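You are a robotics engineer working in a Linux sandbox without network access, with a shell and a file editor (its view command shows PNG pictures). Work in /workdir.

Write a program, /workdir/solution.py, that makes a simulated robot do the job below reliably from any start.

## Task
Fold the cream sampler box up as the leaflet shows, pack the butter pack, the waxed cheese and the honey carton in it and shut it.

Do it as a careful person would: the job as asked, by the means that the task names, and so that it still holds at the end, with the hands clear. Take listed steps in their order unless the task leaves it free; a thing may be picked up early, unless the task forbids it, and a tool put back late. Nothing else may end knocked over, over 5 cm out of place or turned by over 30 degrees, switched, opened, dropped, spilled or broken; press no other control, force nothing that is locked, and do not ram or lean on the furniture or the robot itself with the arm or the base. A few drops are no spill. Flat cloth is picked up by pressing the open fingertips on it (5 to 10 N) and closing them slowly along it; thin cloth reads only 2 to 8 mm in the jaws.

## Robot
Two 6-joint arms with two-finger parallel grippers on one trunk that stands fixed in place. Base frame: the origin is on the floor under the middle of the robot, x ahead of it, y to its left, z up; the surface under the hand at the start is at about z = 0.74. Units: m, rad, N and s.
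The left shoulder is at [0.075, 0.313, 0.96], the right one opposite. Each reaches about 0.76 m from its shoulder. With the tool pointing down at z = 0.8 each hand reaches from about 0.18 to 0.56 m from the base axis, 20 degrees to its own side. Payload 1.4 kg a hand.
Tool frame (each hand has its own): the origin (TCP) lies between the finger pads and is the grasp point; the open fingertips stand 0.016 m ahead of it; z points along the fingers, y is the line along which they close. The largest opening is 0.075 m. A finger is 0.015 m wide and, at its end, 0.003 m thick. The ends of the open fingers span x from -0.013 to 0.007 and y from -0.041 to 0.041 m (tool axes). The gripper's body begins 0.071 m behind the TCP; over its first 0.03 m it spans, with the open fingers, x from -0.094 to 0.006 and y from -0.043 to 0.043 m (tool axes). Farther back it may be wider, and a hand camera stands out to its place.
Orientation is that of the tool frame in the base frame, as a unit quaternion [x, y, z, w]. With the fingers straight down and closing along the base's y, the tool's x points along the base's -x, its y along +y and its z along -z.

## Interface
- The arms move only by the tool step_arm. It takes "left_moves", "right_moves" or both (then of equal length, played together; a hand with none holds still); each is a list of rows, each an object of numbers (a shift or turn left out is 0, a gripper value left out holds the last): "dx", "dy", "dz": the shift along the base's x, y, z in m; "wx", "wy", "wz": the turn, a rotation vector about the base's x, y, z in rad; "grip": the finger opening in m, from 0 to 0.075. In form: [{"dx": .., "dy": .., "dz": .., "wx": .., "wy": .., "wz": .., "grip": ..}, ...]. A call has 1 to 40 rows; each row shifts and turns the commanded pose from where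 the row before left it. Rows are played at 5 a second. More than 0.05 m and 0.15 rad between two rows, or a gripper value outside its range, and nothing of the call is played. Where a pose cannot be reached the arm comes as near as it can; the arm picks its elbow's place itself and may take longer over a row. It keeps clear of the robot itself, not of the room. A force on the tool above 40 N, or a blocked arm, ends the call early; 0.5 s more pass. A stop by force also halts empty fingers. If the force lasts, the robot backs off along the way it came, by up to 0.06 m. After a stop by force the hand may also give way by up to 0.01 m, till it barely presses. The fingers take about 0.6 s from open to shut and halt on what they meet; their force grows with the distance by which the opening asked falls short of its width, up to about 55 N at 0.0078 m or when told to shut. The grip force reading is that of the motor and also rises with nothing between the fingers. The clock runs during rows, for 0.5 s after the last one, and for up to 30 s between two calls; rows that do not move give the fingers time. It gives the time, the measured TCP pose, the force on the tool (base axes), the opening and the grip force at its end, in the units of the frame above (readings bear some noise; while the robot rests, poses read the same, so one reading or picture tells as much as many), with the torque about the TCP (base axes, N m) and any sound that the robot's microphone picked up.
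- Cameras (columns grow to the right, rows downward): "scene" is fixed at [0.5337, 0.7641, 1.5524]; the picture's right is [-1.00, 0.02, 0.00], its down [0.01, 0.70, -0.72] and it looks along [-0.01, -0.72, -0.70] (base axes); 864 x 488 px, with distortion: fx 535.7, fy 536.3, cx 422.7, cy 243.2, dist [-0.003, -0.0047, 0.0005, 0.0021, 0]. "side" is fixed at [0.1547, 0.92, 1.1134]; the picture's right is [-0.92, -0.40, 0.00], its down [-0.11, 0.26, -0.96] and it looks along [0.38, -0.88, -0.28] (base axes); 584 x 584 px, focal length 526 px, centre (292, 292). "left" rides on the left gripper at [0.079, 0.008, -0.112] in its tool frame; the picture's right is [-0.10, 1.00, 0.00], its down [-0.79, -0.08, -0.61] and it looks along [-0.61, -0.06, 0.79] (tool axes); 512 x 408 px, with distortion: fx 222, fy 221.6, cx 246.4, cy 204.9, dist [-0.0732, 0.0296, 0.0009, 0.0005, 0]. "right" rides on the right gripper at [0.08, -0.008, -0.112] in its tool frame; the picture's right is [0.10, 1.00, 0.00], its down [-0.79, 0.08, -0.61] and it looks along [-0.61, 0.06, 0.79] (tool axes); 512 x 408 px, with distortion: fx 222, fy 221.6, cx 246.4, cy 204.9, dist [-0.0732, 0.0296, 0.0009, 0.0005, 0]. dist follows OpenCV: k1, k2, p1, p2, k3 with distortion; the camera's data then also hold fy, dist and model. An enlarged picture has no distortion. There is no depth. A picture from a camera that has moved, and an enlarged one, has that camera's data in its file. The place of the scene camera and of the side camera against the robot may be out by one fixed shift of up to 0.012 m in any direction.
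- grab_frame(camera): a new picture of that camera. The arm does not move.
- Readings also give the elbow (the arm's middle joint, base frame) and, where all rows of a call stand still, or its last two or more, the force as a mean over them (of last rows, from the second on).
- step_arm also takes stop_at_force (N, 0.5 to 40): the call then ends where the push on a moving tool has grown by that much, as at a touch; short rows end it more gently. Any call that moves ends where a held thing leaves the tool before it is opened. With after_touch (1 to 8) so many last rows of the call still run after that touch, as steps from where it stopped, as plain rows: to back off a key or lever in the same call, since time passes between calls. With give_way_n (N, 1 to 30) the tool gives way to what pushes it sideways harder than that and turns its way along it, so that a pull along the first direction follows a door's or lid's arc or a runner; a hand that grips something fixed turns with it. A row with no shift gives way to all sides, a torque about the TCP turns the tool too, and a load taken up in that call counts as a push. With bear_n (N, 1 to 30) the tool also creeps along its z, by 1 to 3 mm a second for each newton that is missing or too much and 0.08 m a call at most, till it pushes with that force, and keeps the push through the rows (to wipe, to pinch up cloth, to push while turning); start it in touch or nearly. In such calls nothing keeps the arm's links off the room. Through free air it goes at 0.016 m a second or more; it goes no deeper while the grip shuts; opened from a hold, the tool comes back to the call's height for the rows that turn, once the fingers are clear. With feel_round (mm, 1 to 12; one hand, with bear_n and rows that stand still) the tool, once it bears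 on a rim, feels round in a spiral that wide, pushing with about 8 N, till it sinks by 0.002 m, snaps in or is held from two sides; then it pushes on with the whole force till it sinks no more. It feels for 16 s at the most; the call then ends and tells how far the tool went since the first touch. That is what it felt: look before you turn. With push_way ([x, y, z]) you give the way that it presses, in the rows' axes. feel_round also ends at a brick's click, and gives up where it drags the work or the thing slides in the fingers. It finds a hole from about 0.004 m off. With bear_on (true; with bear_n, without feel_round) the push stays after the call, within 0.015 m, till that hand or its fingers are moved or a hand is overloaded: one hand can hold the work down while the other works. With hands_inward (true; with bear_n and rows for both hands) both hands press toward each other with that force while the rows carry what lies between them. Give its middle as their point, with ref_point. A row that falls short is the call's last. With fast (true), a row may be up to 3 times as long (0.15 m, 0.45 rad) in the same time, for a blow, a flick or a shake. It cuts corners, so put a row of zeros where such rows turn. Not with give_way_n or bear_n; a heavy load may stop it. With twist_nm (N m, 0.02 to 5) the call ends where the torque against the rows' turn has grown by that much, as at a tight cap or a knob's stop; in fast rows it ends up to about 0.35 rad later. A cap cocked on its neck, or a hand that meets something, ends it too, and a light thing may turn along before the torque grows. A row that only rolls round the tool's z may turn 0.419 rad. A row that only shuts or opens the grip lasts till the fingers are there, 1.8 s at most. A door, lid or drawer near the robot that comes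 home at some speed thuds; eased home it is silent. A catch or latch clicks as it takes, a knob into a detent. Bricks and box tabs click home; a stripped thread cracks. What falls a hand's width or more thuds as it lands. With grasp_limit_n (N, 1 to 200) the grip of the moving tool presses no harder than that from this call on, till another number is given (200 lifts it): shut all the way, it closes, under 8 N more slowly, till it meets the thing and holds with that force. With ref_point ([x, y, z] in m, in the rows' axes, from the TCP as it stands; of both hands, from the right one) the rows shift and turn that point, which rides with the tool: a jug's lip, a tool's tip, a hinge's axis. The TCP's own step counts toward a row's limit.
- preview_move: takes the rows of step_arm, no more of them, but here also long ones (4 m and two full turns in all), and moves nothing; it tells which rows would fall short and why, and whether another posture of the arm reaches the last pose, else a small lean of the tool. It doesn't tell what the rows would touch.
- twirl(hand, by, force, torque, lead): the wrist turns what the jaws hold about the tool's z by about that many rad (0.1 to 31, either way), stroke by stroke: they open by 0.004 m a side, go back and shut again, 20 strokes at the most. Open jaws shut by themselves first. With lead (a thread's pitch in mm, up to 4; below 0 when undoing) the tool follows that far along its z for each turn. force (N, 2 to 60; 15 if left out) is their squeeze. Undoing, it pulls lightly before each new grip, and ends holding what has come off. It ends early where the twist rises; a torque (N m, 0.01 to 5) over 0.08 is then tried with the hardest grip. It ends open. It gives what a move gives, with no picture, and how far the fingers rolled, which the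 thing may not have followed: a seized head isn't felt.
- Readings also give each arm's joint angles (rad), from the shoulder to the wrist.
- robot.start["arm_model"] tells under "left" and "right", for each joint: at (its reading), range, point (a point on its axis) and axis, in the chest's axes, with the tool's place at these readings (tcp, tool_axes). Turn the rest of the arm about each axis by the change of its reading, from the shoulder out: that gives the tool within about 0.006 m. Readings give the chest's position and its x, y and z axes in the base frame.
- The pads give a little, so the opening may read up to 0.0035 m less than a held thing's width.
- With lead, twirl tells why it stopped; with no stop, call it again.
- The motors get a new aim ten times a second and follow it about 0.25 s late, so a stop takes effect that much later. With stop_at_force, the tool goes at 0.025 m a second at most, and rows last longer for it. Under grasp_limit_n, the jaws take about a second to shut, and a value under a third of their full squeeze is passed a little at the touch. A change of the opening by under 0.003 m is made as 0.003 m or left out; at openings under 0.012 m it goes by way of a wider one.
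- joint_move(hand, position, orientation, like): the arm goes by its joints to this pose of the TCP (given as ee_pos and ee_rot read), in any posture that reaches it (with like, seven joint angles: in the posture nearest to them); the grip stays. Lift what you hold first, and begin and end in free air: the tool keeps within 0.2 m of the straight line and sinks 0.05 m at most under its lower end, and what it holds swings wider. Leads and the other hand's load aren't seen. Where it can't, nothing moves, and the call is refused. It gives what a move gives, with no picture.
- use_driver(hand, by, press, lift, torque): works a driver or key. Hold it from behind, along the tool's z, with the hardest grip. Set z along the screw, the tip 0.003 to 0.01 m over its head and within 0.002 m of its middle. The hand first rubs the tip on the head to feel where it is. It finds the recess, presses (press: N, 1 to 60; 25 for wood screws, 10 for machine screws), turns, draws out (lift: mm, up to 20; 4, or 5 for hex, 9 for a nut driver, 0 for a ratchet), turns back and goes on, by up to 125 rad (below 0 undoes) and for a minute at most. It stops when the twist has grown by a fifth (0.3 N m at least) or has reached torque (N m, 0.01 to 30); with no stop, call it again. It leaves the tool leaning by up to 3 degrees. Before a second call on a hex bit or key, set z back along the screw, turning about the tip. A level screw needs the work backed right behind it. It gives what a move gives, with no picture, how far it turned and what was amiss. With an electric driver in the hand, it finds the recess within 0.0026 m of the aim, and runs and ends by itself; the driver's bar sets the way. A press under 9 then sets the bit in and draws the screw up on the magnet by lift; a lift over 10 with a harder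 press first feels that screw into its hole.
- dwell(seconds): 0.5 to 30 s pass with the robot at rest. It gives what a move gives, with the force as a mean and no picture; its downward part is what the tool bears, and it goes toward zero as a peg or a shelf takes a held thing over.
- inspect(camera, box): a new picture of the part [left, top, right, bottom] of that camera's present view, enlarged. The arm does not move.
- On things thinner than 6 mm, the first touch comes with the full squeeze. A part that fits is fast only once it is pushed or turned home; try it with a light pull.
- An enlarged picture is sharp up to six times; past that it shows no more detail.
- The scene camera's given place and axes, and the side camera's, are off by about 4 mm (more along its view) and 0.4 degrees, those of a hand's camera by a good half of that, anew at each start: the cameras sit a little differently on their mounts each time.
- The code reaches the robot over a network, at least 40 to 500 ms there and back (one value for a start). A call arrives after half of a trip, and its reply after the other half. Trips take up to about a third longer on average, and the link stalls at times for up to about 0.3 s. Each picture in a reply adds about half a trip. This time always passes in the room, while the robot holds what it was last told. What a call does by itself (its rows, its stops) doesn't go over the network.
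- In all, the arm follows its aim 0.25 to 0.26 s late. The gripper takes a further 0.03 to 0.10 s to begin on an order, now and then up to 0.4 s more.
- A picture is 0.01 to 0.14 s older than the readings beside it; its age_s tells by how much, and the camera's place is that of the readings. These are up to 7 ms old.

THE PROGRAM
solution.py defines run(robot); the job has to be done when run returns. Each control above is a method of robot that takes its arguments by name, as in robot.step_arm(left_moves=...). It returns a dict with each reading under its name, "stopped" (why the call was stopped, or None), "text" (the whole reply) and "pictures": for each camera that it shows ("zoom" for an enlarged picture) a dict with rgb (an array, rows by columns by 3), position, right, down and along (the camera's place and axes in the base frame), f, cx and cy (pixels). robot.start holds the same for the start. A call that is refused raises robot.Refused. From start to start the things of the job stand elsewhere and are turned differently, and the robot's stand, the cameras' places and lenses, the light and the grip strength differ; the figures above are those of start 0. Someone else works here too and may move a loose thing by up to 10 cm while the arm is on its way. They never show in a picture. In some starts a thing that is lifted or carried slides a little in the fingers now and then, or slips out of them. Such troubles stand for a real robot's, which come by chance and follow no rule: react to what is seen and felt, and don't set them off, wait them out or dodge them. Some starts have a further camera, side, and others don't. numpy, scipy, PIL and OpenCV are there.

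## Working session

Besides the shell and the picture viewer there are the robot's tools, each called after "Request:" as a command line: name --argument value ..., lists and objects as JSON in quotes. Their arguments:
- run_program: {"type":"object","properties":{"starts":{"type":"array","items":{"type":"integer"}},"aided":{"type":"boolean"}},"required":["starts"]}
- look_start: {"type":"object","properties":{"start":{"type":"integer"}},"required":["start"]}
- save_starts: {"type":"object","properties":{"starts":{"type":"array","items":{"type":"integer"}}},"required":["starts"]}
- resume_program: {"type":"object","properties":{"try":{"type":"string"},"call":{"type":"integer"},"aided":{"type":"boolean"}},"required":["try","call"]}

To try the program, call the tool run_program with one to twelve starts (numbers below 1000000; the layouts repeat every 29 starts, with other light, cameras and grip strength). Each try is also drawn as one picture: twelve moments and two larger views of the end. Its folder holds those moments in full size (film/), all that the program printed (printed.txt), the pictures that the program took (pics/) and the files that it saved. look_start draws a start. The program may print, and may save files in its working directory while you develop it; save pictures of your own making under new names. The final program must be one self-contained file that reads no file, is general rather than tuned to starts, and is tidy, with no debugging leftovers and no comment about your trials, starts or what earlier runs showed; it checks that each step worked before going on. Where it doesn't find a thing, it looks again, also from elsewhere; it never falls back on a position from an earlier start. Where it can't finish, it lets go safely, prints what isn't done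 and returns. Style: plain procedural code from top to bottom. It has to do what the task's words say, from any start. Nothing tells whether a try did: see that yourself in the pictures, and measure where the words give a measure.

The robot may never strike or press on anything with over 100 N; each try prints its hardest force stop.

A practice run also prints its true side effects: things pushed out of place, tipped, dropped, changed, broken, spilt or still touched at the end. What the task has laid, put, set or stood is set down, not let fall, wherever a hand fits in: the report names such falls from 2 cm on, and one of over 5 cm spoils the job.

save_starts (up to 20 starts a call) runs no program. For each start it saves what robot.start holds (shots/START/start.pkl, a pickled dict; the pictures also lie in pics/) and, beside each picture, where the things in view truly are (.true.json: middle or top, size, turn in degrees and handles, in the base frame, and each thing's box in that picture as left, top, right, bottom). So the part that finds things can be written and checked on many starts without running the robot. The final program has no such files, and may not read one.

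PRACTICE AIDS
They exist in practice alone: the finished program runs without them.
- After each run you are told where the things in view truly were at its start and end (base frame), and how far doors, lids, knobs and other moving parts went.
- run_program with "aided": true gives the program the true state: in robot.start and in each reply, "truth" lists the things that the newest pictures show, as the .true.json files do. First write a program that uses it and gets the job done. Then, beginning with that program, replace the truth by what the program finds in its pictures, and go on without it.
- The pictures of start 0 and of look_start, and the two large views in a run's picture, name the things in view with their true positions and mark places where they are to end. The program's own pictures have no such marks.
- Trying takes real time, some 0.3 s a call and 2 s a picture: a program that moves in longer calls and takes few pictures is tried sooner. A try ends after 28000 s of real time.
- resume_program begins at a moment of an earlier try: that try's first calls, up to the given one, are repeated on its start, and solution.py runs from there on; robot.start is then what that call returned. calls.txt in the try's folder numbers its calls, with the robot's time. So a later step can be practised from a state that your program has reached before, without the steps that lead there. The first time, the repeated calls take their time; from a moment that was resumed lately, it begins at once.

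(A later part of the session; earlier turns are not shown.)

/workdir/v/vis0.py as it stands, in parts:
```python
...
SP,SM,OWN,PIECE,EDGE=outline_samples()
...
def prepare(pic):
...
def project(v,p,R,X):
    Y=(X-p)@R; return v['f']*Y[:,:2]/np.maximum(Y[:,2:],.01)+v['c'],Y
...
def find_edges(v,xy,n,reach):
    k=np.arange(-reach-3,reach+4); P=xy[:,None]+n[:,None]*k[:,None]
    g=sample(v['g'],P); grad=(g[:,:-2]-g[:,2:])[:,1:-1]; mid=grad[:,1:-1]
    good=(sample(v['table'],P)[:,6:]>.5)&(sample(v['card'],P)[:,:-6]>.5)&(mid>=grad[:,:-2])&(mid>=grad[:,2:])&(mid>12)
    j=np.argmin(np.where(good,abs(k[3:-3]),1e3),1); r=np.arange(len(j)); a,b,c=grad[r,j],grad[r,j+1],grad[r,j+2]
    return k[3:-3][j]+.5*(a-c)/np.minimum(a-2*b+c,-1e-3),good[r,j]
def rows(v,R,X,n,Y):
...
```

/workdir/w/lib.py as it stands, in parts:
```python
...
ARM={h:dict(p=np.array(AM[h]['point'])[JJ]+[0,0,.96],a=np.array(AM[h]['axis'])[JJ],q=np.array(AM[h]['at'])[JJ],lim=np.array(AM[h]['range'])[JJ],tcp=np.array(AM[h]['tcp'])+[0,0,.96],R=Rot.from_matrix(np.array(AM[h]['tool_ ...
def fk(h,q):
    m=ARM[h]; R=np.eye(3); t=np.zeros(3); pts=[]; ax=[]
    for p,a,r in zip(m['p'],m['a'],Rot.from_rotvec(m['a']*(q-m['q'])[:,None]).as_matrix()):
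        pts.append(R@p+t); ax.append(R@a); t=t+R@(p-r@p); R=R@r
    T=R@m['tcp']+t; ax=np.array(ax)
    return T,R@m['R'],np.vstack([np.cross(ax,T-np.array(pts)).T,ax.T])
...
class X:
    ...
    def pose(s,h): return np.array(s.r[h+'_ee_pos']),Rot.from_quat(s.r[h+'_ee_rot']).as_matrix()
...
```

View /workdir/w/a.png

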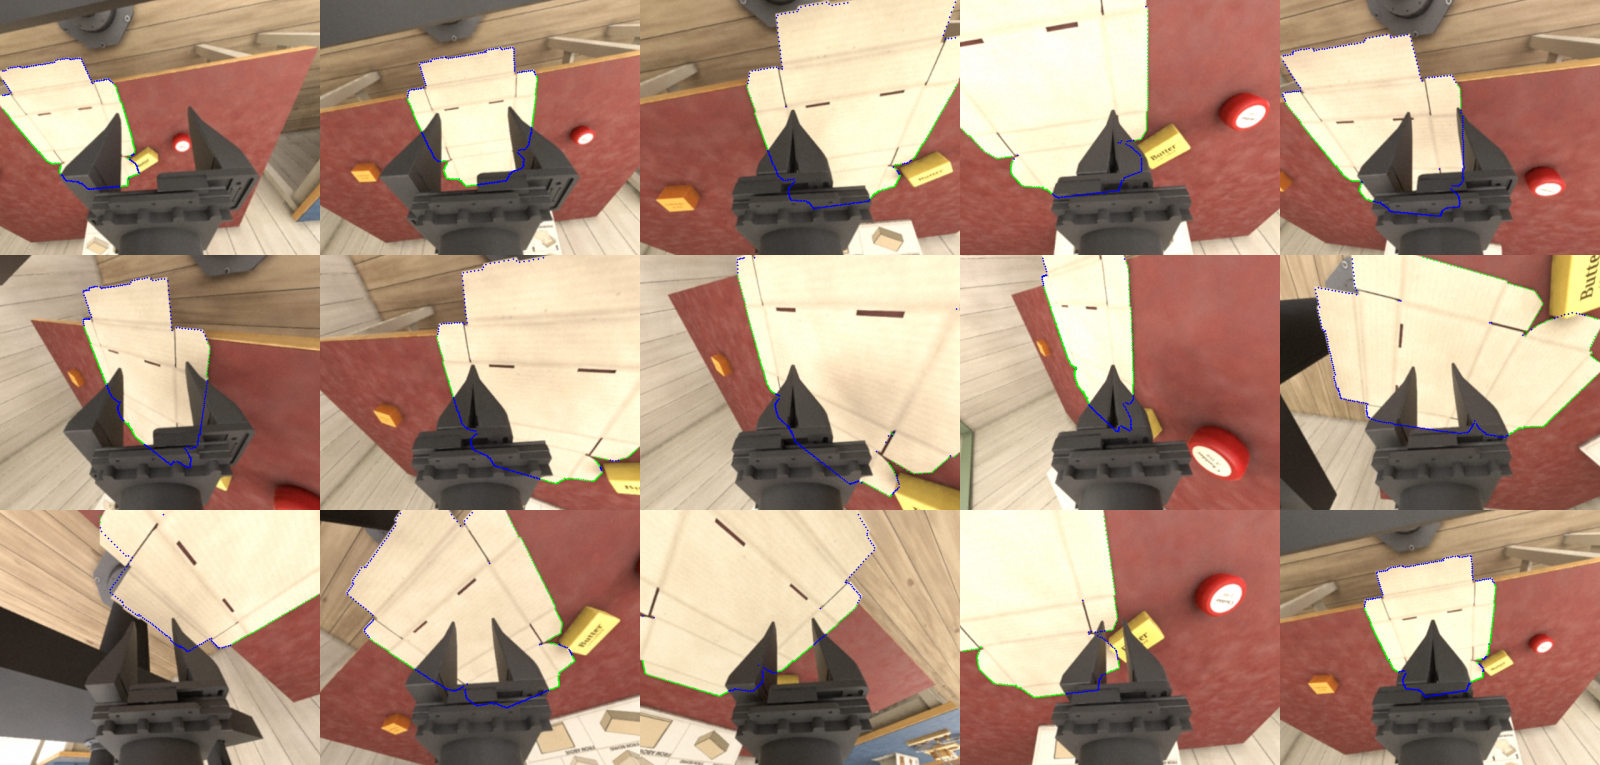

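```bash
cd /workdir; cat > v/an2.py <<'E'
import sys,pickle; sys.path.insert(0,'/workdir/v'); sys.path.insert(0,'/workdir/w')
from vis0 import *
from lib import fk,JJ,ARM
np.set_printoptions(precision=1,suppress=True,linewidth=200)
out=pickle.load(open('/workdir/v/fits.pkl','rb'))
def chain(h,q):
    m=ARM[h]; R=np.eye(3); t=np.zeros(3); pts=[]; ax=[]
    for p,a,r in zip(m['p'],m['a'],Rot.from_rotvec(m['a']*(q-m['q'])[:,None]).as_matrix()):
        pts.append(R@p+t); ax.append(R@a); t=t+R@(p-r@p); R=R@r
    return np.array(pts),np.array(ax),R@m['tcp']+t
def grav(h,q):
    p,a,T=chain(h,q); ms=[(1,(p[1]+p[2])/2,1.0),(2,(p[2]+p[3])/2,1.0),(4,(p[5]+T)/2,1.2)]
    return np.array([sum(a[j]@np.cross(c-p[j],[0,0,-9.8*m]) for k,c,m in ms if k>=j) for j in range(6)])
def design(f,pose,mode):
    h=f['h']; q=f['q'][JJ]; T,R,J=fk(h,q); A=[J]; sd=[.04]*6
    S=lambda v:np.cross(np.eye(3),v)
    cam=R@np.array([.079,0,-.112])
    A.append(np.block([[R,-S(-cam)@R],[np.zeros((3,3)),R]])); sd+=[.002]*3+[.004]*3
    d=T-[*pose[:2],.74]; A.append(np.array([[1,0,-d[1]],[0,1,d[0]],[0,0,0],[0,0,0],[0,0,0],[0,0,1]])); sd+=[.0006,.0006,.003]
    if 'g' in mode: A.append((J*grav(h,q))[:,1:5]); sd+=[.005,.005,.02,.02]
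    if 'b' in mode: A.append(J*np.tanh((f['cmd'][6]-q)*np.array([80,80,80,10,10,10])/.05)); sd+=[.004]*6
    if 's' in mode: A.append(J*(q-[0,.8,1.2,1.2,1.57,0])); sd+=[.02]*6
    if 'k' in mode:
        A.append(np.block([[np.eye(3),-S(T-[.06,.3*np.sign(ARM[h]['p'][0,1]),.92])],[np.zeros((3,3)),np.eye(3)]])); sd+=[.002]*3+[.01]*3
    return np.hstack(A),np.array(sd)
for mode in sys.argv[1:]:
  tot=0;E=[]
  for s,o in out.items():
    for h in ('left','right'):
        L=[f for f in o['L'] if f['h']==h and np.median(abs(f['d']))<.3]; N=[]
        for f in L:
            A,sd=design(f,o['pose'],mode); Hk=f['J'].T@(f['J']*f['w'][:,None])*3/.3**2; gk=f['J'].T@(f['w']*f['d'])*3/.3**2+Hk@f['x']
            Q=np.diag([.0005]*3+[.002]*3)**2; Ci=np.linalg.inv(Hk+1e-3*np.eye(6)); y=Ci@gk; N.append((A,np.linalg.inv(Ci+Q),y,Ci))
        Hs=sum(A.T@W@A for A,W,y,_ in N)+np.diag(1/sd**2); th=np.linalg.solve(Hs,sum(A.T@W@y for A,W,y,_ in N))
        chi=sum((y-A@th)@W@(y-A@th) for A,W,y,_ in N)+np.sum((th/sd)**2)
        e=[]
        for A,W,y,Ci in N:
            t2=np.linalg.solve(Hs-A.T@W@A,Hs@th-A.T@W@y); Q=np.diag([.002]*3+[.008]*3)**2; e.append(Q@np.linalg.solve(Q+Ci,y-A@t2))
        e=np.array(e); E+=list(e); tot+=chi
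        if mode==sys.argv[-1]: print(s,h[0],len(L),round(chi),'dq',np.degrees(th[:6]),'mount',th[6:9]*1000,np.degrees(th[9:12]),'rest',np.degrees(th[15:]).round(2).tolist())
  E=np.array(E); print(mode,round(tot),'LOO rms mm',np.sqrt((E[:,:3]**2).mean(0))*1000,'max',abs(E[:,:3]).max(0)*1000,'deg',np.degrees(np.sqrt((E[:,3:]**2).mean(0))).round(2).tolist())
E
python v/an2.py o g b s k gk gs gbk gb
```

```text
o 5291 LOO rms mm [1.7 1.7 1.5] max [7.7 4.4 4.8] deg [0.4, 0.32, 0.23]
g 4630 LOO rms mm [1.7 1.7 1.5] max [8.1 4.7 4.8] deg [0.4, 0.34, 0.22]
b 4840 LOO rms mm [1.9 1.7 1.6] max [8.  4.5 4.9] deg [0.43, 0.33, 0.24]
s 4015 LOO rms mm [1.4 1.6 1.6] max [7.  4.8 5.8] deg [0.41, 0.36, 0.28]
k 2651 LOO rms mm [1.4 1.2 1.2] max [7.5 4.3 3.9] deg [0.29, 0.24, 0.21]
gk 2147 LOO rms mm [1.3 1.2 1.3] max [7.1 4.2 3.8] deg [0.25, 0.25, 0.19]
gs 3610 LOO rms mm [1.4 1.6 1.5] max [6.6 4.7 5.7] deg [0.4, 0.37, 0.27]
gbk 1976 LOO rms mm [1.4 1.2 1.3] max [7.  4.2 4. ] deg [0.26, 0.26, 0.2]
0 l 15 458 dq [-0.3  1.2 -0.4  4.3  1.2 -3.5] mount [-1.4 -0.7  0.5] [-0.3 -0.1  0.1] rest [-0.06, -0.24, 1.4, 0.47, -0.14, -0.01, 0.05, 0.22, 0.38, -0.04]
0 r 15 218 dq [-1.   0.4  0.9 -0.1 -0.9 -0.8] mount [-0.4  1.9 -2.8] [-0.1 -0.  -0.1] rest [0.0, -0.08, 0.71, -0.02, -0.05, -0.08, -0.04, 0.21, 0.2, 0.06]
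1 l 12 317 dq [-0.4 -0.7  0.2 -2.5 -1.1  1.8] mount [-2.2  0.9  1.3] [ 0.3 -0.  -0. ] rest [0.02, 0.4, 0.09, -0.22, -0.06, -0.07, -0.08, -0.09, 0.02, 0.12]
1 r 15 629 dq [ 0.3  0.7 -0.4  0.2  1.7  0.6] mount [-3.1 -0.   1.5] [-0.1 -0.5  0. ] rest [-0.03, 0.22, 0.3, -0.0, -0.1, -0.03, -0.05, 0.0, 0.07, -0.0]
3 l 15 439 dq [-1.5  1.1 -0.7  2.6 -1.4 -0.9] mount [-1.2 -2.9  2.9] [-0.1 -0.1  0.1] rest [-0.04, 0.03, 0.44, 0.04, -0.17, -0.01, -0.05, -0.02, -0.01, -0.01]
3 r 15 405 dq [ 0.1  0.9  0.5  1.   1.6 -4.4] mount [-2.5  2.8  3.6] [ 0.  -0.3 -0.1] rest [-0.05, -0.18, 0.59, 0.4, -0.12, 0.02, -0.01, 0.2, 0.23, 0.05]
8 l 15 410 dq [ 0.2 -0.8  0.6 -2.1  0.7  1.9] mount [0.6 1.9 1.8] [ 0.2 -0.5 -0.1] rest [0.03, 0.36, 0.12, 0.07, -0.04, 0.02, -0.01, -0.07, 0.15, -0.06]
8 r 14 380 dq [ 1.3 -1.7  0.8 -5.1  1.3  2.7] mount [4.4 0.6 0.3] [ 0.1 -0.3  0. ] rest [0.06, 0.51, 0.21, 0.41, 0.02, 0.08, 0.01, 0.0, 0.02, 0.03]
13 l 15 534 dq [-0.8  0.8  0.4  2.4  0.8 -5.9] mount [-4.3 -1.5  3.4] [-0.1  0.3  0.1] rest [-0.01, -0.19, 0.51, 0.66, 0.07, -0.03, -0.07, -0.04, 0.04, -0.18]
13 r 14 425 dq [ 0.3 -0.6  0.6 -3.7 -0.6  2.4] mount [ 0.1  1.8 -4. ] [-0.2 -0.4 -0. ] rest [0.05, 0.37, -0.17, -0.34, -0.05, 0.05, 0.02, -0.06, -0.05, 0.29]
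gb 4215 LOO rms mm [1.8 1.7 1.6] max [8.4 4.7 4.5] deg [0.43, 0.37, 0.23]
```

```bash
cd /workdir; python - <<'E'
s=open('v/an2.py').read()
s=s.replace("    return np.hstack(A),np.array(sd)","""    p,a,_=chain(h,q)
    for j in range(6):
        Rj=Rot.from_rotvec(np.zeros(3))
        for k in range(j): Rj=Rot.from_rotvec(a[k]*(q[k]-ARM[h]['q'][k]))*Rj
        Rj=Rj.as_matrix()
        if 't' in mode or str(j) in mode: A.append(np.vstack([Rj,np.zeros((3,3))])); sd+=[.002]*3
        if 'r' in mode or 'ABCDEF'[j] in mode: A.append(np.vstack([-S(T-p[j])@Rj,Rj])); sd+=[.006]*3
    if 'p' in mode: A.append(np.eye(6)[:,:3]); sd+=[.002]*3
    if 'c' in mode: A.append(np.hstack([J*np.sin(q),J*np.cos(q)])); sd+=[.01]*12
    if 'x' in mode: A.append(J[:,[1,2,3]]*q[[2,1,2]]); sd+=[.01]*3
    return np.hstack(A),np.array(sd)""").replace("'rest',np.degrees(th[15:]).round(2).tolist()","'rest',(th[15:]*1000).round(1).tolist()")
open('v/an2.py','w').write(s)
E
python v/an2.py t r tr trg trgb trgc c x p A B C D E F 1 2 3 4 5 k
```

```text
t 3267 LOO rms mm [1.2 1.4 1.4] max [6.3 4.5 3.9] deg [0.4, 0.3, 0.23]
r 3632 LOO rms mm [1.7 1.8 1.4] max [7.4 5.2 4.4] deg [0.29, 0.26, 0.21]
tr 1999 LOO rms mm [1.3 1.3 1.3] max [6.3 4.4 3.8] deg [0.27, 0.25, 0.2]
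trg 1719 LOO rms mm [1.2 1.2 1.2] max [5.8 4.  3.8] deg [0.24, 0.24, 0.2]
trgb 1544 LOO rms mm [1.2 1.2 1.2] max [5.7 3.8 3.8] deg [0.25, 0.25, 0.2]
trgc 1445 LOO rms mm [1.1 1.1 1.2] max [5.3 3.5 3.8] deg [0.24, 0.25, 0.2]
c 3780 LOO rms mm [1.4 1.5 1.6] max [7.  4.5 5.7] deg [0.41, 0.34, 0.31]
x 4870 LOO rms mm [1.7 1.7 1.5] max [7.8 4.6 4.3] deg [0.4, 0.33, 0.23]
p 3820 LOO rms mm [1.5 1.3 1.4] max [7.9 4.  4. ] deg [0.39, 0.32, 0.23]
A 4184 LOO rms mm [1.7 1.7 1.5] max [7.2 5.2 4.5] deg [0.31, 0.25, 0.21]
B 5179 LOO rms mm [1.7 1.7 1.5] max [7.4 4.4 4.9] deg [0.41, 0.32, 0.24]
C 5203 LOO rms mm [1.8 1.7 1.5] max [7.9 4.3 4.8] deg [0.43, 0.33, 0.24]
D 5116 LOO rms mm [1.7 1.7 1.5] max [7.8 4.5 4.8] deg [0.4, 0.32, 0.24]
E 5095 LOO rms mm [1.7 1.7 1.5] max [7.7 4.5 4.8] deg [0.41, 0.31, 0.24]
F 5093 LOO rms mm [1.8 1.7 1.5] max [7.7 4.5 4.6] deg [0.39, 0.35, 0.2]
1 4933 LOO rms mm [1.7 1.8 1.5] max [7.6 5.4 4.3] deg [0.4, 0.31, 0.24]
2 4913 LOO rms mm [1.7 1.7 1.5] max [6.8 5.4 4.5] deg [0.4, 0.3, 0.23]
3 4982 LOO rms mm [1.7 1.8 1.5] max [8.1 5.5 4.6] deg [0.4, 0.31, 0.24]
4 4953 LOO rms mm [1.7 1.8 1.5] max [7.6 5.4 4.6] deg [0.4, 0.31, 0.24]
5 4983 LOO rms mm [1.6 1.7 1.6] max [7.4 5.5 4.8] deg [0.4, 0.3, 0.23]
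0 l 15 258 dq [ 0.2  0.5  0.4  3.1  1.1 -3.2] mount [ 1.3  0.1 -4.6] [-0.4 -0.3  0. ] rest [13.9, -3.6, -2.1, -1.7, -7.2, -0.2]
0 r 15 124 dq [-0.6  1.   0.7 -0.1 -1.2 -0.6] mount [-0.1  1.4 -5. ] [ 0.1  0.1 -0. ] rest [4.9, -0.4, -4.2, 5.1, -17.7, -0.6]
1 l 12 183 dq [-0.6  0.9  0.4 -1.7 -1.7  1.6] mount [-2.5 -0.5  2.1] [-0.1  0.1 -0. ] rest [-4.3, 3.2, -3.2, -5.5, -22.5, 0.6]
1 r 15 479 dq [0.4 1.  0.3 0.7 1.3 0.6] mount [-3.4  0.2 -0.8] [ 0.1 -0.4  0. ] rest [4.4, 1.3, -5.9, 5.0, -18.8, 0.4]
3 l 15 259 dq [-0.7  0.8  0.2  2.3 -1.5 -0.7] mount [-1.  -2.6  0.7] [-0.2 -0.   0.1] rest [11.6, 0.3, -2.9, -3.8, -10.5, 0.7]
3 r 15 255 dq [ 0.3  0.9  0.5  1.   1.8 -4.4] mount [-2.3  2.5  0.1] [ 0.2 -0.3 -0.1] rest [6.9, 3.7, -4.8, 9.8, -12.6, 0.4]
8 l 15 163 dq [ 0.   0.5  1.3 -1.6  0.   2. ] mount [-0.3  1.7  0.4] [-0.1 -0.2 -0.1] rest [-1.0, -1.1, -5.3, -0.4, -25.3, -0.1]
8 r 14 264 dq [ 0.6 -0.5  0.7 -3.7  1.   2.4] mount [3.  0.9 2.6] [ 0.2 -0.1 -0. ] rest [-11.0, 0.3, -3.3, -4.4, -10.3, 0.6]
13 l 15 364 dq [-0.2 -0.   0.9  2.   1.2 -6. ] mount [-3.7 -0.6  0.5] [-0.2 -0.   0.1] rest [10.7, -5.6, -2.5, -5.0, 6.4, 0.3]
13 r 14 302 dq [-0.2  1.4  0.8 -3.4 -1.1  2.2] mount [-1.7  2.2 -1.9] [ 0.1  0.  -0. ] rest [-8.3, -2.0, 0.2, 2.6, -22.3, -0.2]
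k 2651 LOO rms mm [1.4 1.2 1.2] max [7.5 4.3 3.9] deg [0.29, 0.24, 0.21]
```

```bash
cd /workdir; sed -i "s/A.append(np.eye(6)\[:,:3\]); sd+=\[.002\]\*3/A.append(np.eye(6)[:,:3]); sd+=[.015]*3/" v/an2.py; python v/an2.py p pg pA pgA pgAb pgAt pgAc pgAr pgAs pgAtrbc pgA
```

```text
p 3535 LOO rms mm [1.5 1.3 1.4] max [8. 4. 4.] deg [0.39, 0.32, 0.23]
pg 3019 LOO rms mm [1.5 1.3 1.4] max [8.1 3.9 3.9] deg [0.39, 0.32, 0.22]
pA 2406 LOO rms mm [1.5 1.2 1.2] max [7.6 4.2 3.9] deg [0.28, 0.24, 0.21]
0 l 15 135 dq [ 0.5  0.3  0.4  3.3  1.2 -3.3] mount [ 1.9  0.1 -3.3] [-0.4 -0.2  0. ] rest [0.5, 0.7, 13.2, 9.5, -6.3, -9.4, -0.2, 17.3, -2.8, -1.8]
0 r 15 90 dq [-0.4  0.6  0.6  0.2 -1.2 -0.7] mount [-0.   1.6 -4.2] [ 0.1  0.2 -0.1] rest [0.5, 0.2, 8.9, 5.8, 7.8, -19.2, -0.2, 7.3, -1.5, -5.4]
1 l 12 145 dq [-0.6  0.8 -0.  -1.8 -1.6  1.7] mount [-2.5 -0.2  2.4] [-0.   0.2 -0. ] rest [0.5, 2.9, 8.1, 6.6, -8.8, -24.5, 0.2, -4.2, 3.1, -2.7]
1 r 15 429 dq [ 0.5  1.1 -0.   0.7  1.4  0.6] mount [-3.2  0.2 -0.2] [ 0.  -0.3 -0. ] rest [0.1, 2.2, 8.7, 7.3, 8.9, -20.7, 0.2, 5.9, 1.1, -5.2]
3 l 15 171 dq [-0.3  1.1 -0.1  2.1 -1.5 -0.7] mount [-0.7 -2.6  1.7] [-0.1  0.   0.1] rest [-0.1, 2.1, 8.4, 9.1, -7.8, -13.2, 0.1, 15.0, 2.8, -1.3]
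3 r 15 178 dq [ 0.4  0.5  0.4  1.2  1.8 -4.5] mount [-2.1  2.6  0.8] [ 0.2 -0.1 -0.1] rest [0.7, 0.7, 11.6, 8.4, 13.4, -15.0, 0.1, 8.5, 4.1, -5.2]
8 l 15 132 dq [-0.1 -0.4  1.2 -1.2  0.1  1.9] mount [-0.5  1.6  0.2] [-0.  -0.1 -0.1] rest [1.2, 0.8, 4.4, 5.5, -2.2, -26.0, 0.0, -1.3, -2.8, -7.6]
8 r 14 166 dq [ 0.3 -1.   0.2 -3.8  1.3  2.4] mount [2.7 1.  2. ] [ 0.1  0.  -0. ] rest [1.4, 4.1, 8.8, 8.3, 1.3, -12.4, 0.1, -12.4, 3.3, -3.3]
13 l 15 255 dq [ 0.2 -0.   0.7  1.9  1.2 -6. ] mount [-3.6 -0.6  1.4] [-0.1  0.1  0.1] rest [0.5, 2.4, 10.7, 11.1, -11.0, 2.2, -0.1, 15.9, -4.7, -1.5]
13 r 14 251 dq [-0.3  1.8 -0.1 -3.7 -0.9  2.2] mount [-1.7  2.  -1.3] [-0.   0.1 -0. ] rest [0.0, 4.9, 4.5, 6.0, 7.2, -22.7, -0.1, -9.7, -1.4, 2.8]
pgA 1951 LOO rms mm [1.4 1.1 1.3] max [7.2 4.2 3.7] deg [0.25, 0.24, 0.2]
pgAb 1794 LOO rms mm [1.4 1.1 1.3] max [7.2 4.2 4. ] deg [0.26, 0.26, 0.2]
pgAt 1631 LOO rms mm [1.3 1.2 1.2] max [5.7 4.  3.7] deg [0.26, 0.24, 0.2]
pgAc 1508 LOO rms mm [1.1 1.1 1.2] max [5.9 4.  3.7] deg [0.26, 0.23, 0.18]
pgAr 1755 LOO rms mm [1.4 1.1 1.3] max [7.1 4.3 3.8] deg [0.24, 0.24, 0.2]
pgAs 1576 LOO rms mm [1.2 1.2 1.2] max [6.  4.3 3.8] deg [0.26, 0.23, 0.18]
pgAtrbc 1120 LOO rms mm [1.2 1.1 1.2] max [5.6 3.2 3.8] deg [0.25, 0.25, 0.19]
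0 l 15 135 dq [ 0.5  0.3  0.4  3.3  1.2 -3.3] mount [ 1.9  0.1 -3.3] [-0.4 -0.2  0. ] rest [0.5, 0.7, 13.2, 9.5, -6.3, -9.4, -0.2, 17.3, -2.8, -1.8]
0 r 15 90 dq [-0.4  0.6  0.6  0.2 -1.2 -0.7] mount [-0.   1.6 -4.2] [ 0.1  0.2 -0.1] rest [0.5, 0.2, 8.9, 5.8, 7.8, -19.2, -0.2, 7.3, -1.5, -5.4]
1 l 12 145 dq [-0.6  0.8 -0.  -1.8 -1.6  1.7] mount [-2.5 -0.2  2.4] [-0.   0.2 -0. ] rest [0.5, 2.9, 8.1, 6.6, -8.8, -24.5, 0.2, -4.2, 3.1, -2.7]
1 r 15 429 dq [ 0.5  1.1 -0.   0.7  1.4  0.6] mount [-3.2  0.2 -0.2] [ 0.  -0.3 -0. ] rest [0.1, 2.2, 8.7, 7.3, 8.9, -20.7, 0.2, 5.9, 1.1, -5.2]
3 l 15 171 dq [-0.3  1.1 -0.1  2.1 -1.5 -0.7] mount [-0.7 -2.6  1.7] [-0.1  0.   0.1] rest [-0.1, 2.1, 8.4, 9.1, -7.8, -13.2, 0.1, 15.0, 2.8, -1.3]
3 r 15 178 dq [ 0.4  0.5  0.4  1.2  1.8 -4.5] mount [-2.1  2.6  0.8] [ 0.2 -0.1 -0.1] rest [0.7, 0.7, 11.6, 8.4, 13.4, -15.0, 0.1, 8.5, 4.1, -5.2]
8 l 15 132 dq [-0.1 -0.4  1.2 -1.2  0.1  1.9] mount [-0.5  1.6  0.2] [-0.  -0.1 -0.1] rest [1.2, 0.8, 4.4, 5.5, -2.2, -26.0, 0.0, -1.3, -2.8, -7.6]
8 r 14 166 dq [ 0.3 -1.   0.2 -3.8  1.3  2.4] mount [2.7 1.  2. ] [ 0.1  0.  -0. ] rest [1.4, 4.1, 8.8, 8.3, 1.3, -12.4, 0.1, -12.4, 3.3, -3.3]
13 l 15 255 dq [ 0.2 -0.   0.7  1.9  1.2 -6. ] mount [-3.6 -0.6  1.4] [-0.1  0.1  0.1] rest [0.5, 2.4, 10.7, 11.1, -11.0, 2.2, -0.1, 15.9, -4.7, -1.5]
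13 r 14 251 dq [-0.3  1.8 -0.1 -3.7 -0.9  2.2] mount [-1.7  2.  -1.3] [-0.   0.1 -0. ] rest [0.0, 4.9, 4.5, 6.0, 7.2, -22.7, -0.1, -9.7, -1.4, 2.8]
pgA 1951 LOO rms mm [1.4 1.1 1.3] max [7.2 4.2 3.7] deg [0.25, 0.24, 0.2]
```

```bash
cd /workdir; cat > v/an3.py <<'E'
import sys,pickle; sys.path.insert(0,'/workdir/v')
from vis0 import *
np.set_printoptions(precision=2,suppress=True,linewidth=200)
out=pickle.load(open('/workdir/v/fits.pkl','rb'))
ne=EDGE.max()+1; key={}
mid=np.array([SP[EDGE==e].mean(0) for e in range(ne)])*1000
grp=np.array([key.setdefault((round(m[0],1),round(abs(m[1]),1)),len(key)) for m in mid]); ng=len(key)
Hs=np.zeros((ng+4,ng+4)); g=np.zeros(ng+4); cnt=np.zeros(ng); rs=[]
for s,o in out.items():
    for f in o['L']:
        if np.median(abs(f['d']))>.3: continue
        A=np.zeros((len(f['d']),ng+4)); gi=grp[EDGE[f['i']]]; A[np.arange(len(gi)),gi]=f['scale']/1000; A[:,-1]=1; A[:,-2]=f['cut']; A[:,-3]=f['cut']*abs(SM[f['i'],0]); A[:,-4]=0
        np.add.at(cnt,gi,1); w=f['w']*3/(1+(f['d']/.4)**2); J=f['J']; Pj=np.linalg.solve(J.T@(J*w[:,None])+1e-2*np.diag([1e4]*3+[300]*3),(J*w[:,None]).T)
        A2=A-J@(Pj@A); d2=f['d']-J@(Pj@f['d']); Hs+=A2.T@(A2*w[:,None]); g+=A2.T@(w*d2); rs.append((A2,d2,w))
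x=np.linalg.solve(Hs+np.eye(ng+4)*3,g)
for k,i in key.items():
    if cnt[i]>30: print(k,int(cnt[i]),round(x[i],2),end=' | ')
print('\ncutu,cut,bias',x[-3:]); print(np.sqrt(np.mean(np.concatenate([d*d*w for A,d,w in rs]))),np.sqrt(np.mean(np.concatenate([(d-A@x)**2*w for A,d,w in rs]))))
E
python v/an3.py; python - <<'E'
import pickle,cv2,numpy as np
ims=[]
for s in (0,3,8):
    d=pickle.load(open(f'/workdir/runs/067_start{s}/data.pkl','rb'))['D']
    ims.append(cv2.resize(d[1][1]['rgb'][140:300,140:360,::-1],None,fx=2.4,fy=2.4,interpolation=cv2.INTER_CUBIC))
    p=d[1][1]; r=d[1][2]
    from scipy.spatial.transform import Rotation as Rot
    R=Rot.from_quat(r['left_ee_rot']).as_matrix(); print((p['position']-r['left_ee_pos'])@R*1000,(np.array(p['along'])@R).round(3),p['f'],p['cx'],p['cy'],r['left_width'])
cv2.imwrite('/workdir/w/a.png',np.hstack(ims))
E
```

```text
(np.float64(-117.5), np.float64(0.0)) 40 0.03 | (np.float64(-120.9), np.float64(98.5)) 45 -0.07 | (np.float64(-147.8), np.float64(97.0)) 1050 -0.13 | (np.float64(-171.3), np.float64(0.0)) 1611 0.24 | (np.float64(-172.9), np.float64(39.5)) 51 0.29 | (np.float64(-174.5), np.float64(55.5)) 577 0.07 | (np.float64(-172.9), np.float64(71.5)) 48 0.22 | (np.float64(178.9), np.float64(97.3)) 314 -0.03 | (np.float64(240.0), np.float64(0.0)) 179 0.02 | (np.float64(260.8), np.float64(86.0)) 384 -0.07 | (np.float64(281.5), np.float64(0.0)) 1481 0.03 | (np.float64(260.7), np.float64(86.0)) 442 -0.06 | (np.float64(63.0), np.float64(127.0)) 84 0.35 | (np.float64(-0.0), np.float64(152.5)) 5758 -0.52 | (np.float64(-63.0), np.float64(127.0)) 32 0.03 | (np.float64(-121.0), np.float64(122.0)) 950 0.4 | (np.float64(-111.5), np.float64(145.2)) 628 -0.18 | (np.float64(-82.5), np.float64(150.5)) 1498 -0.43 | (np.float64(121.0), np.float64(122.0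)) 976 0.27 | (np.float64(111.5), np.float64(145.2)) 751 -0.24 | (np.float64(82.5), np.float64(150.5)) 1558 -0.42 | (np.float64(129.0), np.float64(109.5)) 128 0.3 | (np.float64(136.5), np.float64(118.0)) 379 0.21 | (np.float64(148.0), np.float64(126.8)) 528 0.12 | (np.float64(162.5), np.float64(135.5)) 497 -0.2 | (np.float64(192.5), np.float64(139.5)) 1303 -0.19 | (np.float64(223.0), np.float64(118.4)) 1142 0.79 | 
cutu,cut,bias [-0.05 -0.06 -0.25]
0.1183302228173758 0.09495855294875423
[  79.            8.15353299 -111.63350707] [-0.608 -0.06   0.791] 222.0 246.4 204.9 0.075
[  79.92324038    7.4        -111.54037676] [-0.611 -0.06   0.79 ] 222.0 246.4 204.9 0.075
[  79.78247679    8.07362318 -111.71469468] [-0.608 -0.057  0.792] 222.0 246.4 204.9 0.0749
```

View /workdir/w/a.png

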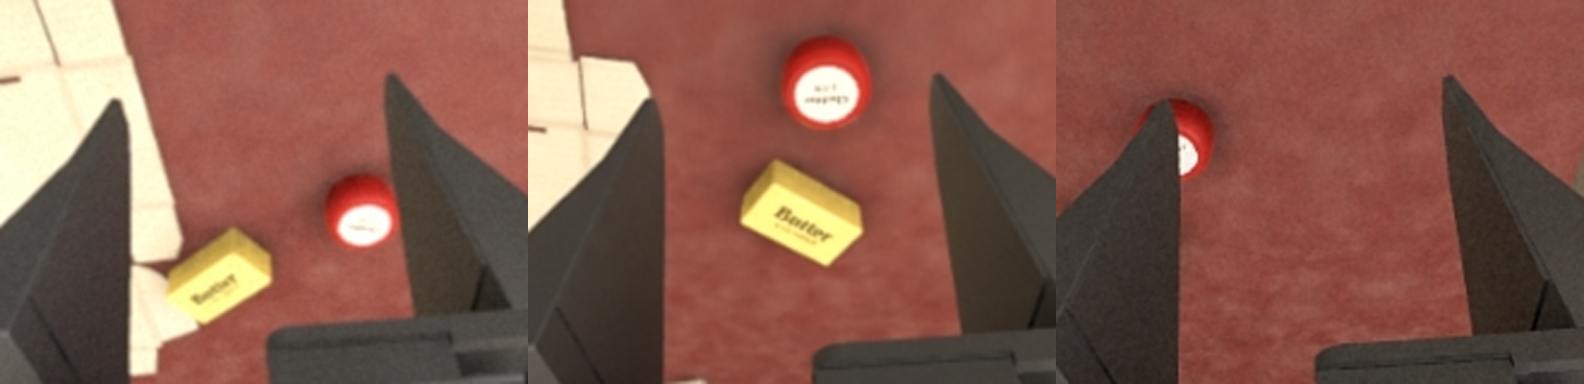

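```bash
cd /workdir; sed -i 's/EAR=.*/EAR=[(63,104),(121.3,104),(121.3,139.5),(102,150.1),(63,150.1)]/; s/WING=\[.*/WING=[(124,97.3),(125.7,105),(131.8,114.1),(140.9,122.1),(155,131.4),(170,139.3),(215.8,139.3),(231.8,97.3)]/; s/152\.5/152/g; s/171\.3/171.5/g' v/vis0.py; sed -i 's/    return k\[3:-3\]\[j\]+.5/    return .25+k[3:-3][j]+.5/' v/vis0.py; python v/an1.py >/dev/null; python v/an3.py | tail -2; sed -i "s/sd+=\[.002\]\*3+\[.004\]\*3/sd+=[.0012]*3+[.003]*3/" v/an2.py; python v/an2.py pg pgAtrbc pgA
python - <<'E'
import sys,pickle; sys.path.insert(0,'/workdir/v')
from vis0 import *
np.set_printoptions(precision=1,suppress=True,linewidth=200)
for h in ('left','right'):
  E=[]
  for s in range(20):
    d=pickle.load(open(f'/workdir/shots/{s}/start.pkl','rb')); v=prepare(d['pictures'][h]); R=Rot.from_quat(d[h+'_ee_rot']).as_matrix(); p=np.array(d[h+'_ee_pos'])
    im=v['im']; dark=(im.max(2)<110)&(im[...,0]<1.3*im[...,1]); e=[]
    for y in (-.039,.039):
        xy=project(v,v['p'],v['R'],(p+R@[.007,y,.016])[None])[0][0]; x0,y0=np.int32(xy)-12
        sub=cv2.resize(im[y0:y0+24,x0:x0+24],None,fx=4,fy=4,interpolation=cv2.INTER_CUBIC); m=(sub[...,0]<(np.median(sub[:10,:,0])+60)/2)
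        n,l=cv2.connectedComponents(m.astype(np.uint8)); k=np.bincount(l[-1][l[-1]>0]).argmax(); yy,xx=np.nonzero(l==k); t=yy.min()
        e+=[x0+(xx[yy<t+8].mean()+.5)/4-.5-xy[0],y0+(t+.5)/4-.5-xy[1]]
    E.append(e+[d['pictures'][h]['f']])
  E=np.array(E); print(h,np.median(E,0),1.48*np.median(abs(E-np.median(E,0)),0)); print(E[:8].T)
E
```

```text
cutu,cut,bias [-0.13 -0.07 -0.06]
0.11331755017538254 0.10319842871814687
pg 2489 LOO rms mm [1.3 1.1 1.2] max [5.8 3.1 3.2] deg [0.33, 0.27, 0.19]
pgAtrbc 743 LOO rms mm [0.9 0.8 0.9] max [3.7 2.3 2.8] deg [0.17, 0.19, 0.15]
0 l 15 115 dq [ 0.4  0.2  0.7  3.   1.1 -3.3] mount [ 1.4  0.1 -2.7] [-0.4 -0.2  0. ] rest [0.6, 1.0, 12.6, 11.6, -4.1, -11.2, -0.2, 18.1, -3.9, -1.1]
0 r 15 101 dq [-0.4  0.8  0.8 -0.2 -1.3 -0.6] mount [-0.4  1.4 -3.6] [ 0.1  0.2 -0.1] rest [0.4, 1.0, 8.6, 7.5, 4.4, -19.9, -0.1, 7.9, -0.3, -2.6]
1 l 15 187 dq [-0.7  0.6  0.3 -1.7 -1.8  1.6] mount [-2.5 -0.6  1.9] [-0.1  0.2  0. ] rest [1.1, 1.6, 7.3, 8.0, -5.7, -27.1, 0.3, -2.9, 1.4, -3.3]
1 r 15 199 dq [0.5 0.6 0.4 0.3 1.4 0.6] mount [-3.9 -0.2 -0.7] [-0.  -0.2  0. ] rest [0.5, 2.8, 8.0, 7.4, 6.4, -20.6, 0.2, 6.6, 2.7, -4.8]
3 l 15 108 dq [-0.3  0.5  0.3  1.9 -1.4 -0.6] mount [-1.2 -2.2  1.4] [-0.1  0.1  0.1] rest [0.4, 2.8, 7.6, 8.9, -6.4, -12.7, 0.1, 16.1, 1.6, -2.1]
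3 r 15 134 dq [ 0.4  0.5  0.6  0.7  1.8 -4.4] mount [-2.4  2.3  0.8] [ 0.1 -0.1 -0.1] rest [0.7, 2.0, 9.1, 9.1, 9.7, -15.2, 0.2, 9.3, 5.2, -3.6]
8 l 15 110 dq [-0.  -0.2  1.1 -1.5  0.   1.9] mount [-0.5  1.6  1.1] [-0.1 -0.2 -0.1] rest [1.1, 1.9, 4.9, 7.7, -2.1, -22.8, 0.0, 0.6, -3.1, -3.9]
8 r 15 154 dq [ 0.3 -0.9  0.4 -4.2  1.2  2.4] mount [2.5 0.9 1. ] [ 0.1  0.  -0. ] rest [1.3, 4.7, 8.2, 8.8, 3.0, -10.3, 0.1, -11.1, 3.4, -2.0]
13 l 15 159 dq [ 0.2 -0.4  0.9  1.9  1.2 -6. ] mount [-3.5 -0.2  0.9] [-0.1  0.   0. ] rest [0.6, 2.4, 8.6, 9.7, -5.7, 2.4, -0.1, 16.7, -7.0, -1.4]
13 r 15 164 dq [-0.3  0.8  0.2 -3.4 -0.9  2.2] mount [-1.2  1.7 -0.8] [-0.1  0.  -0.1] rest [0.5, 5.0, 2.7, 7.5, 3.5, -19.8, -0.1, -8.0, -0.4, 0.9]
pgA 1432 LOO rms mm [1.2 0.9 0.9] max [5.3 2.7 2.4] deg [0.16, 0.19, 0.17]
left [ -1.    1.7   1.    1.5 222. ] [1.5 1.6 2.5 1.9 0. ]
[[  1.6  -1.6  -1.4   2.1   0.   -1.5  -3.4   1. ]
 [  2.4   0.9   0.5   2.   -3.1   5.    4.2   2.2]
 [ -1.1   2.4   0.5   4.8   2.1   2.7  -2.4   0.4]
 [  2.1   0.9   0.1   0.9  -3.2   4.4   4.1   2.3]
 [222.  222.  222.  222.  222.  222.  222.  222. ]]
right [ -3.2   0.9  -1.1   1.3 222. ] [2.8 2.8 2.1 2.8 0. ]
[[ -2.7  -1.1  -7.4  -3.6  -9.2  -3.9  -2.7  -0.4]
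 [ -1.1  -1.4   2.8   1.2   1.6  -5.7  -2.7  -1.7]
 [ -2.5   1.7  -3.4  -0.4  -1.3   3.4  -1.1  -1.8]
 [ -0.8  -0.9   3.    1.6   1.8  -5.5  -2.8  -1.2]
 [222.  222.  222.  222.  222.  222.  222.  222. ]]
```

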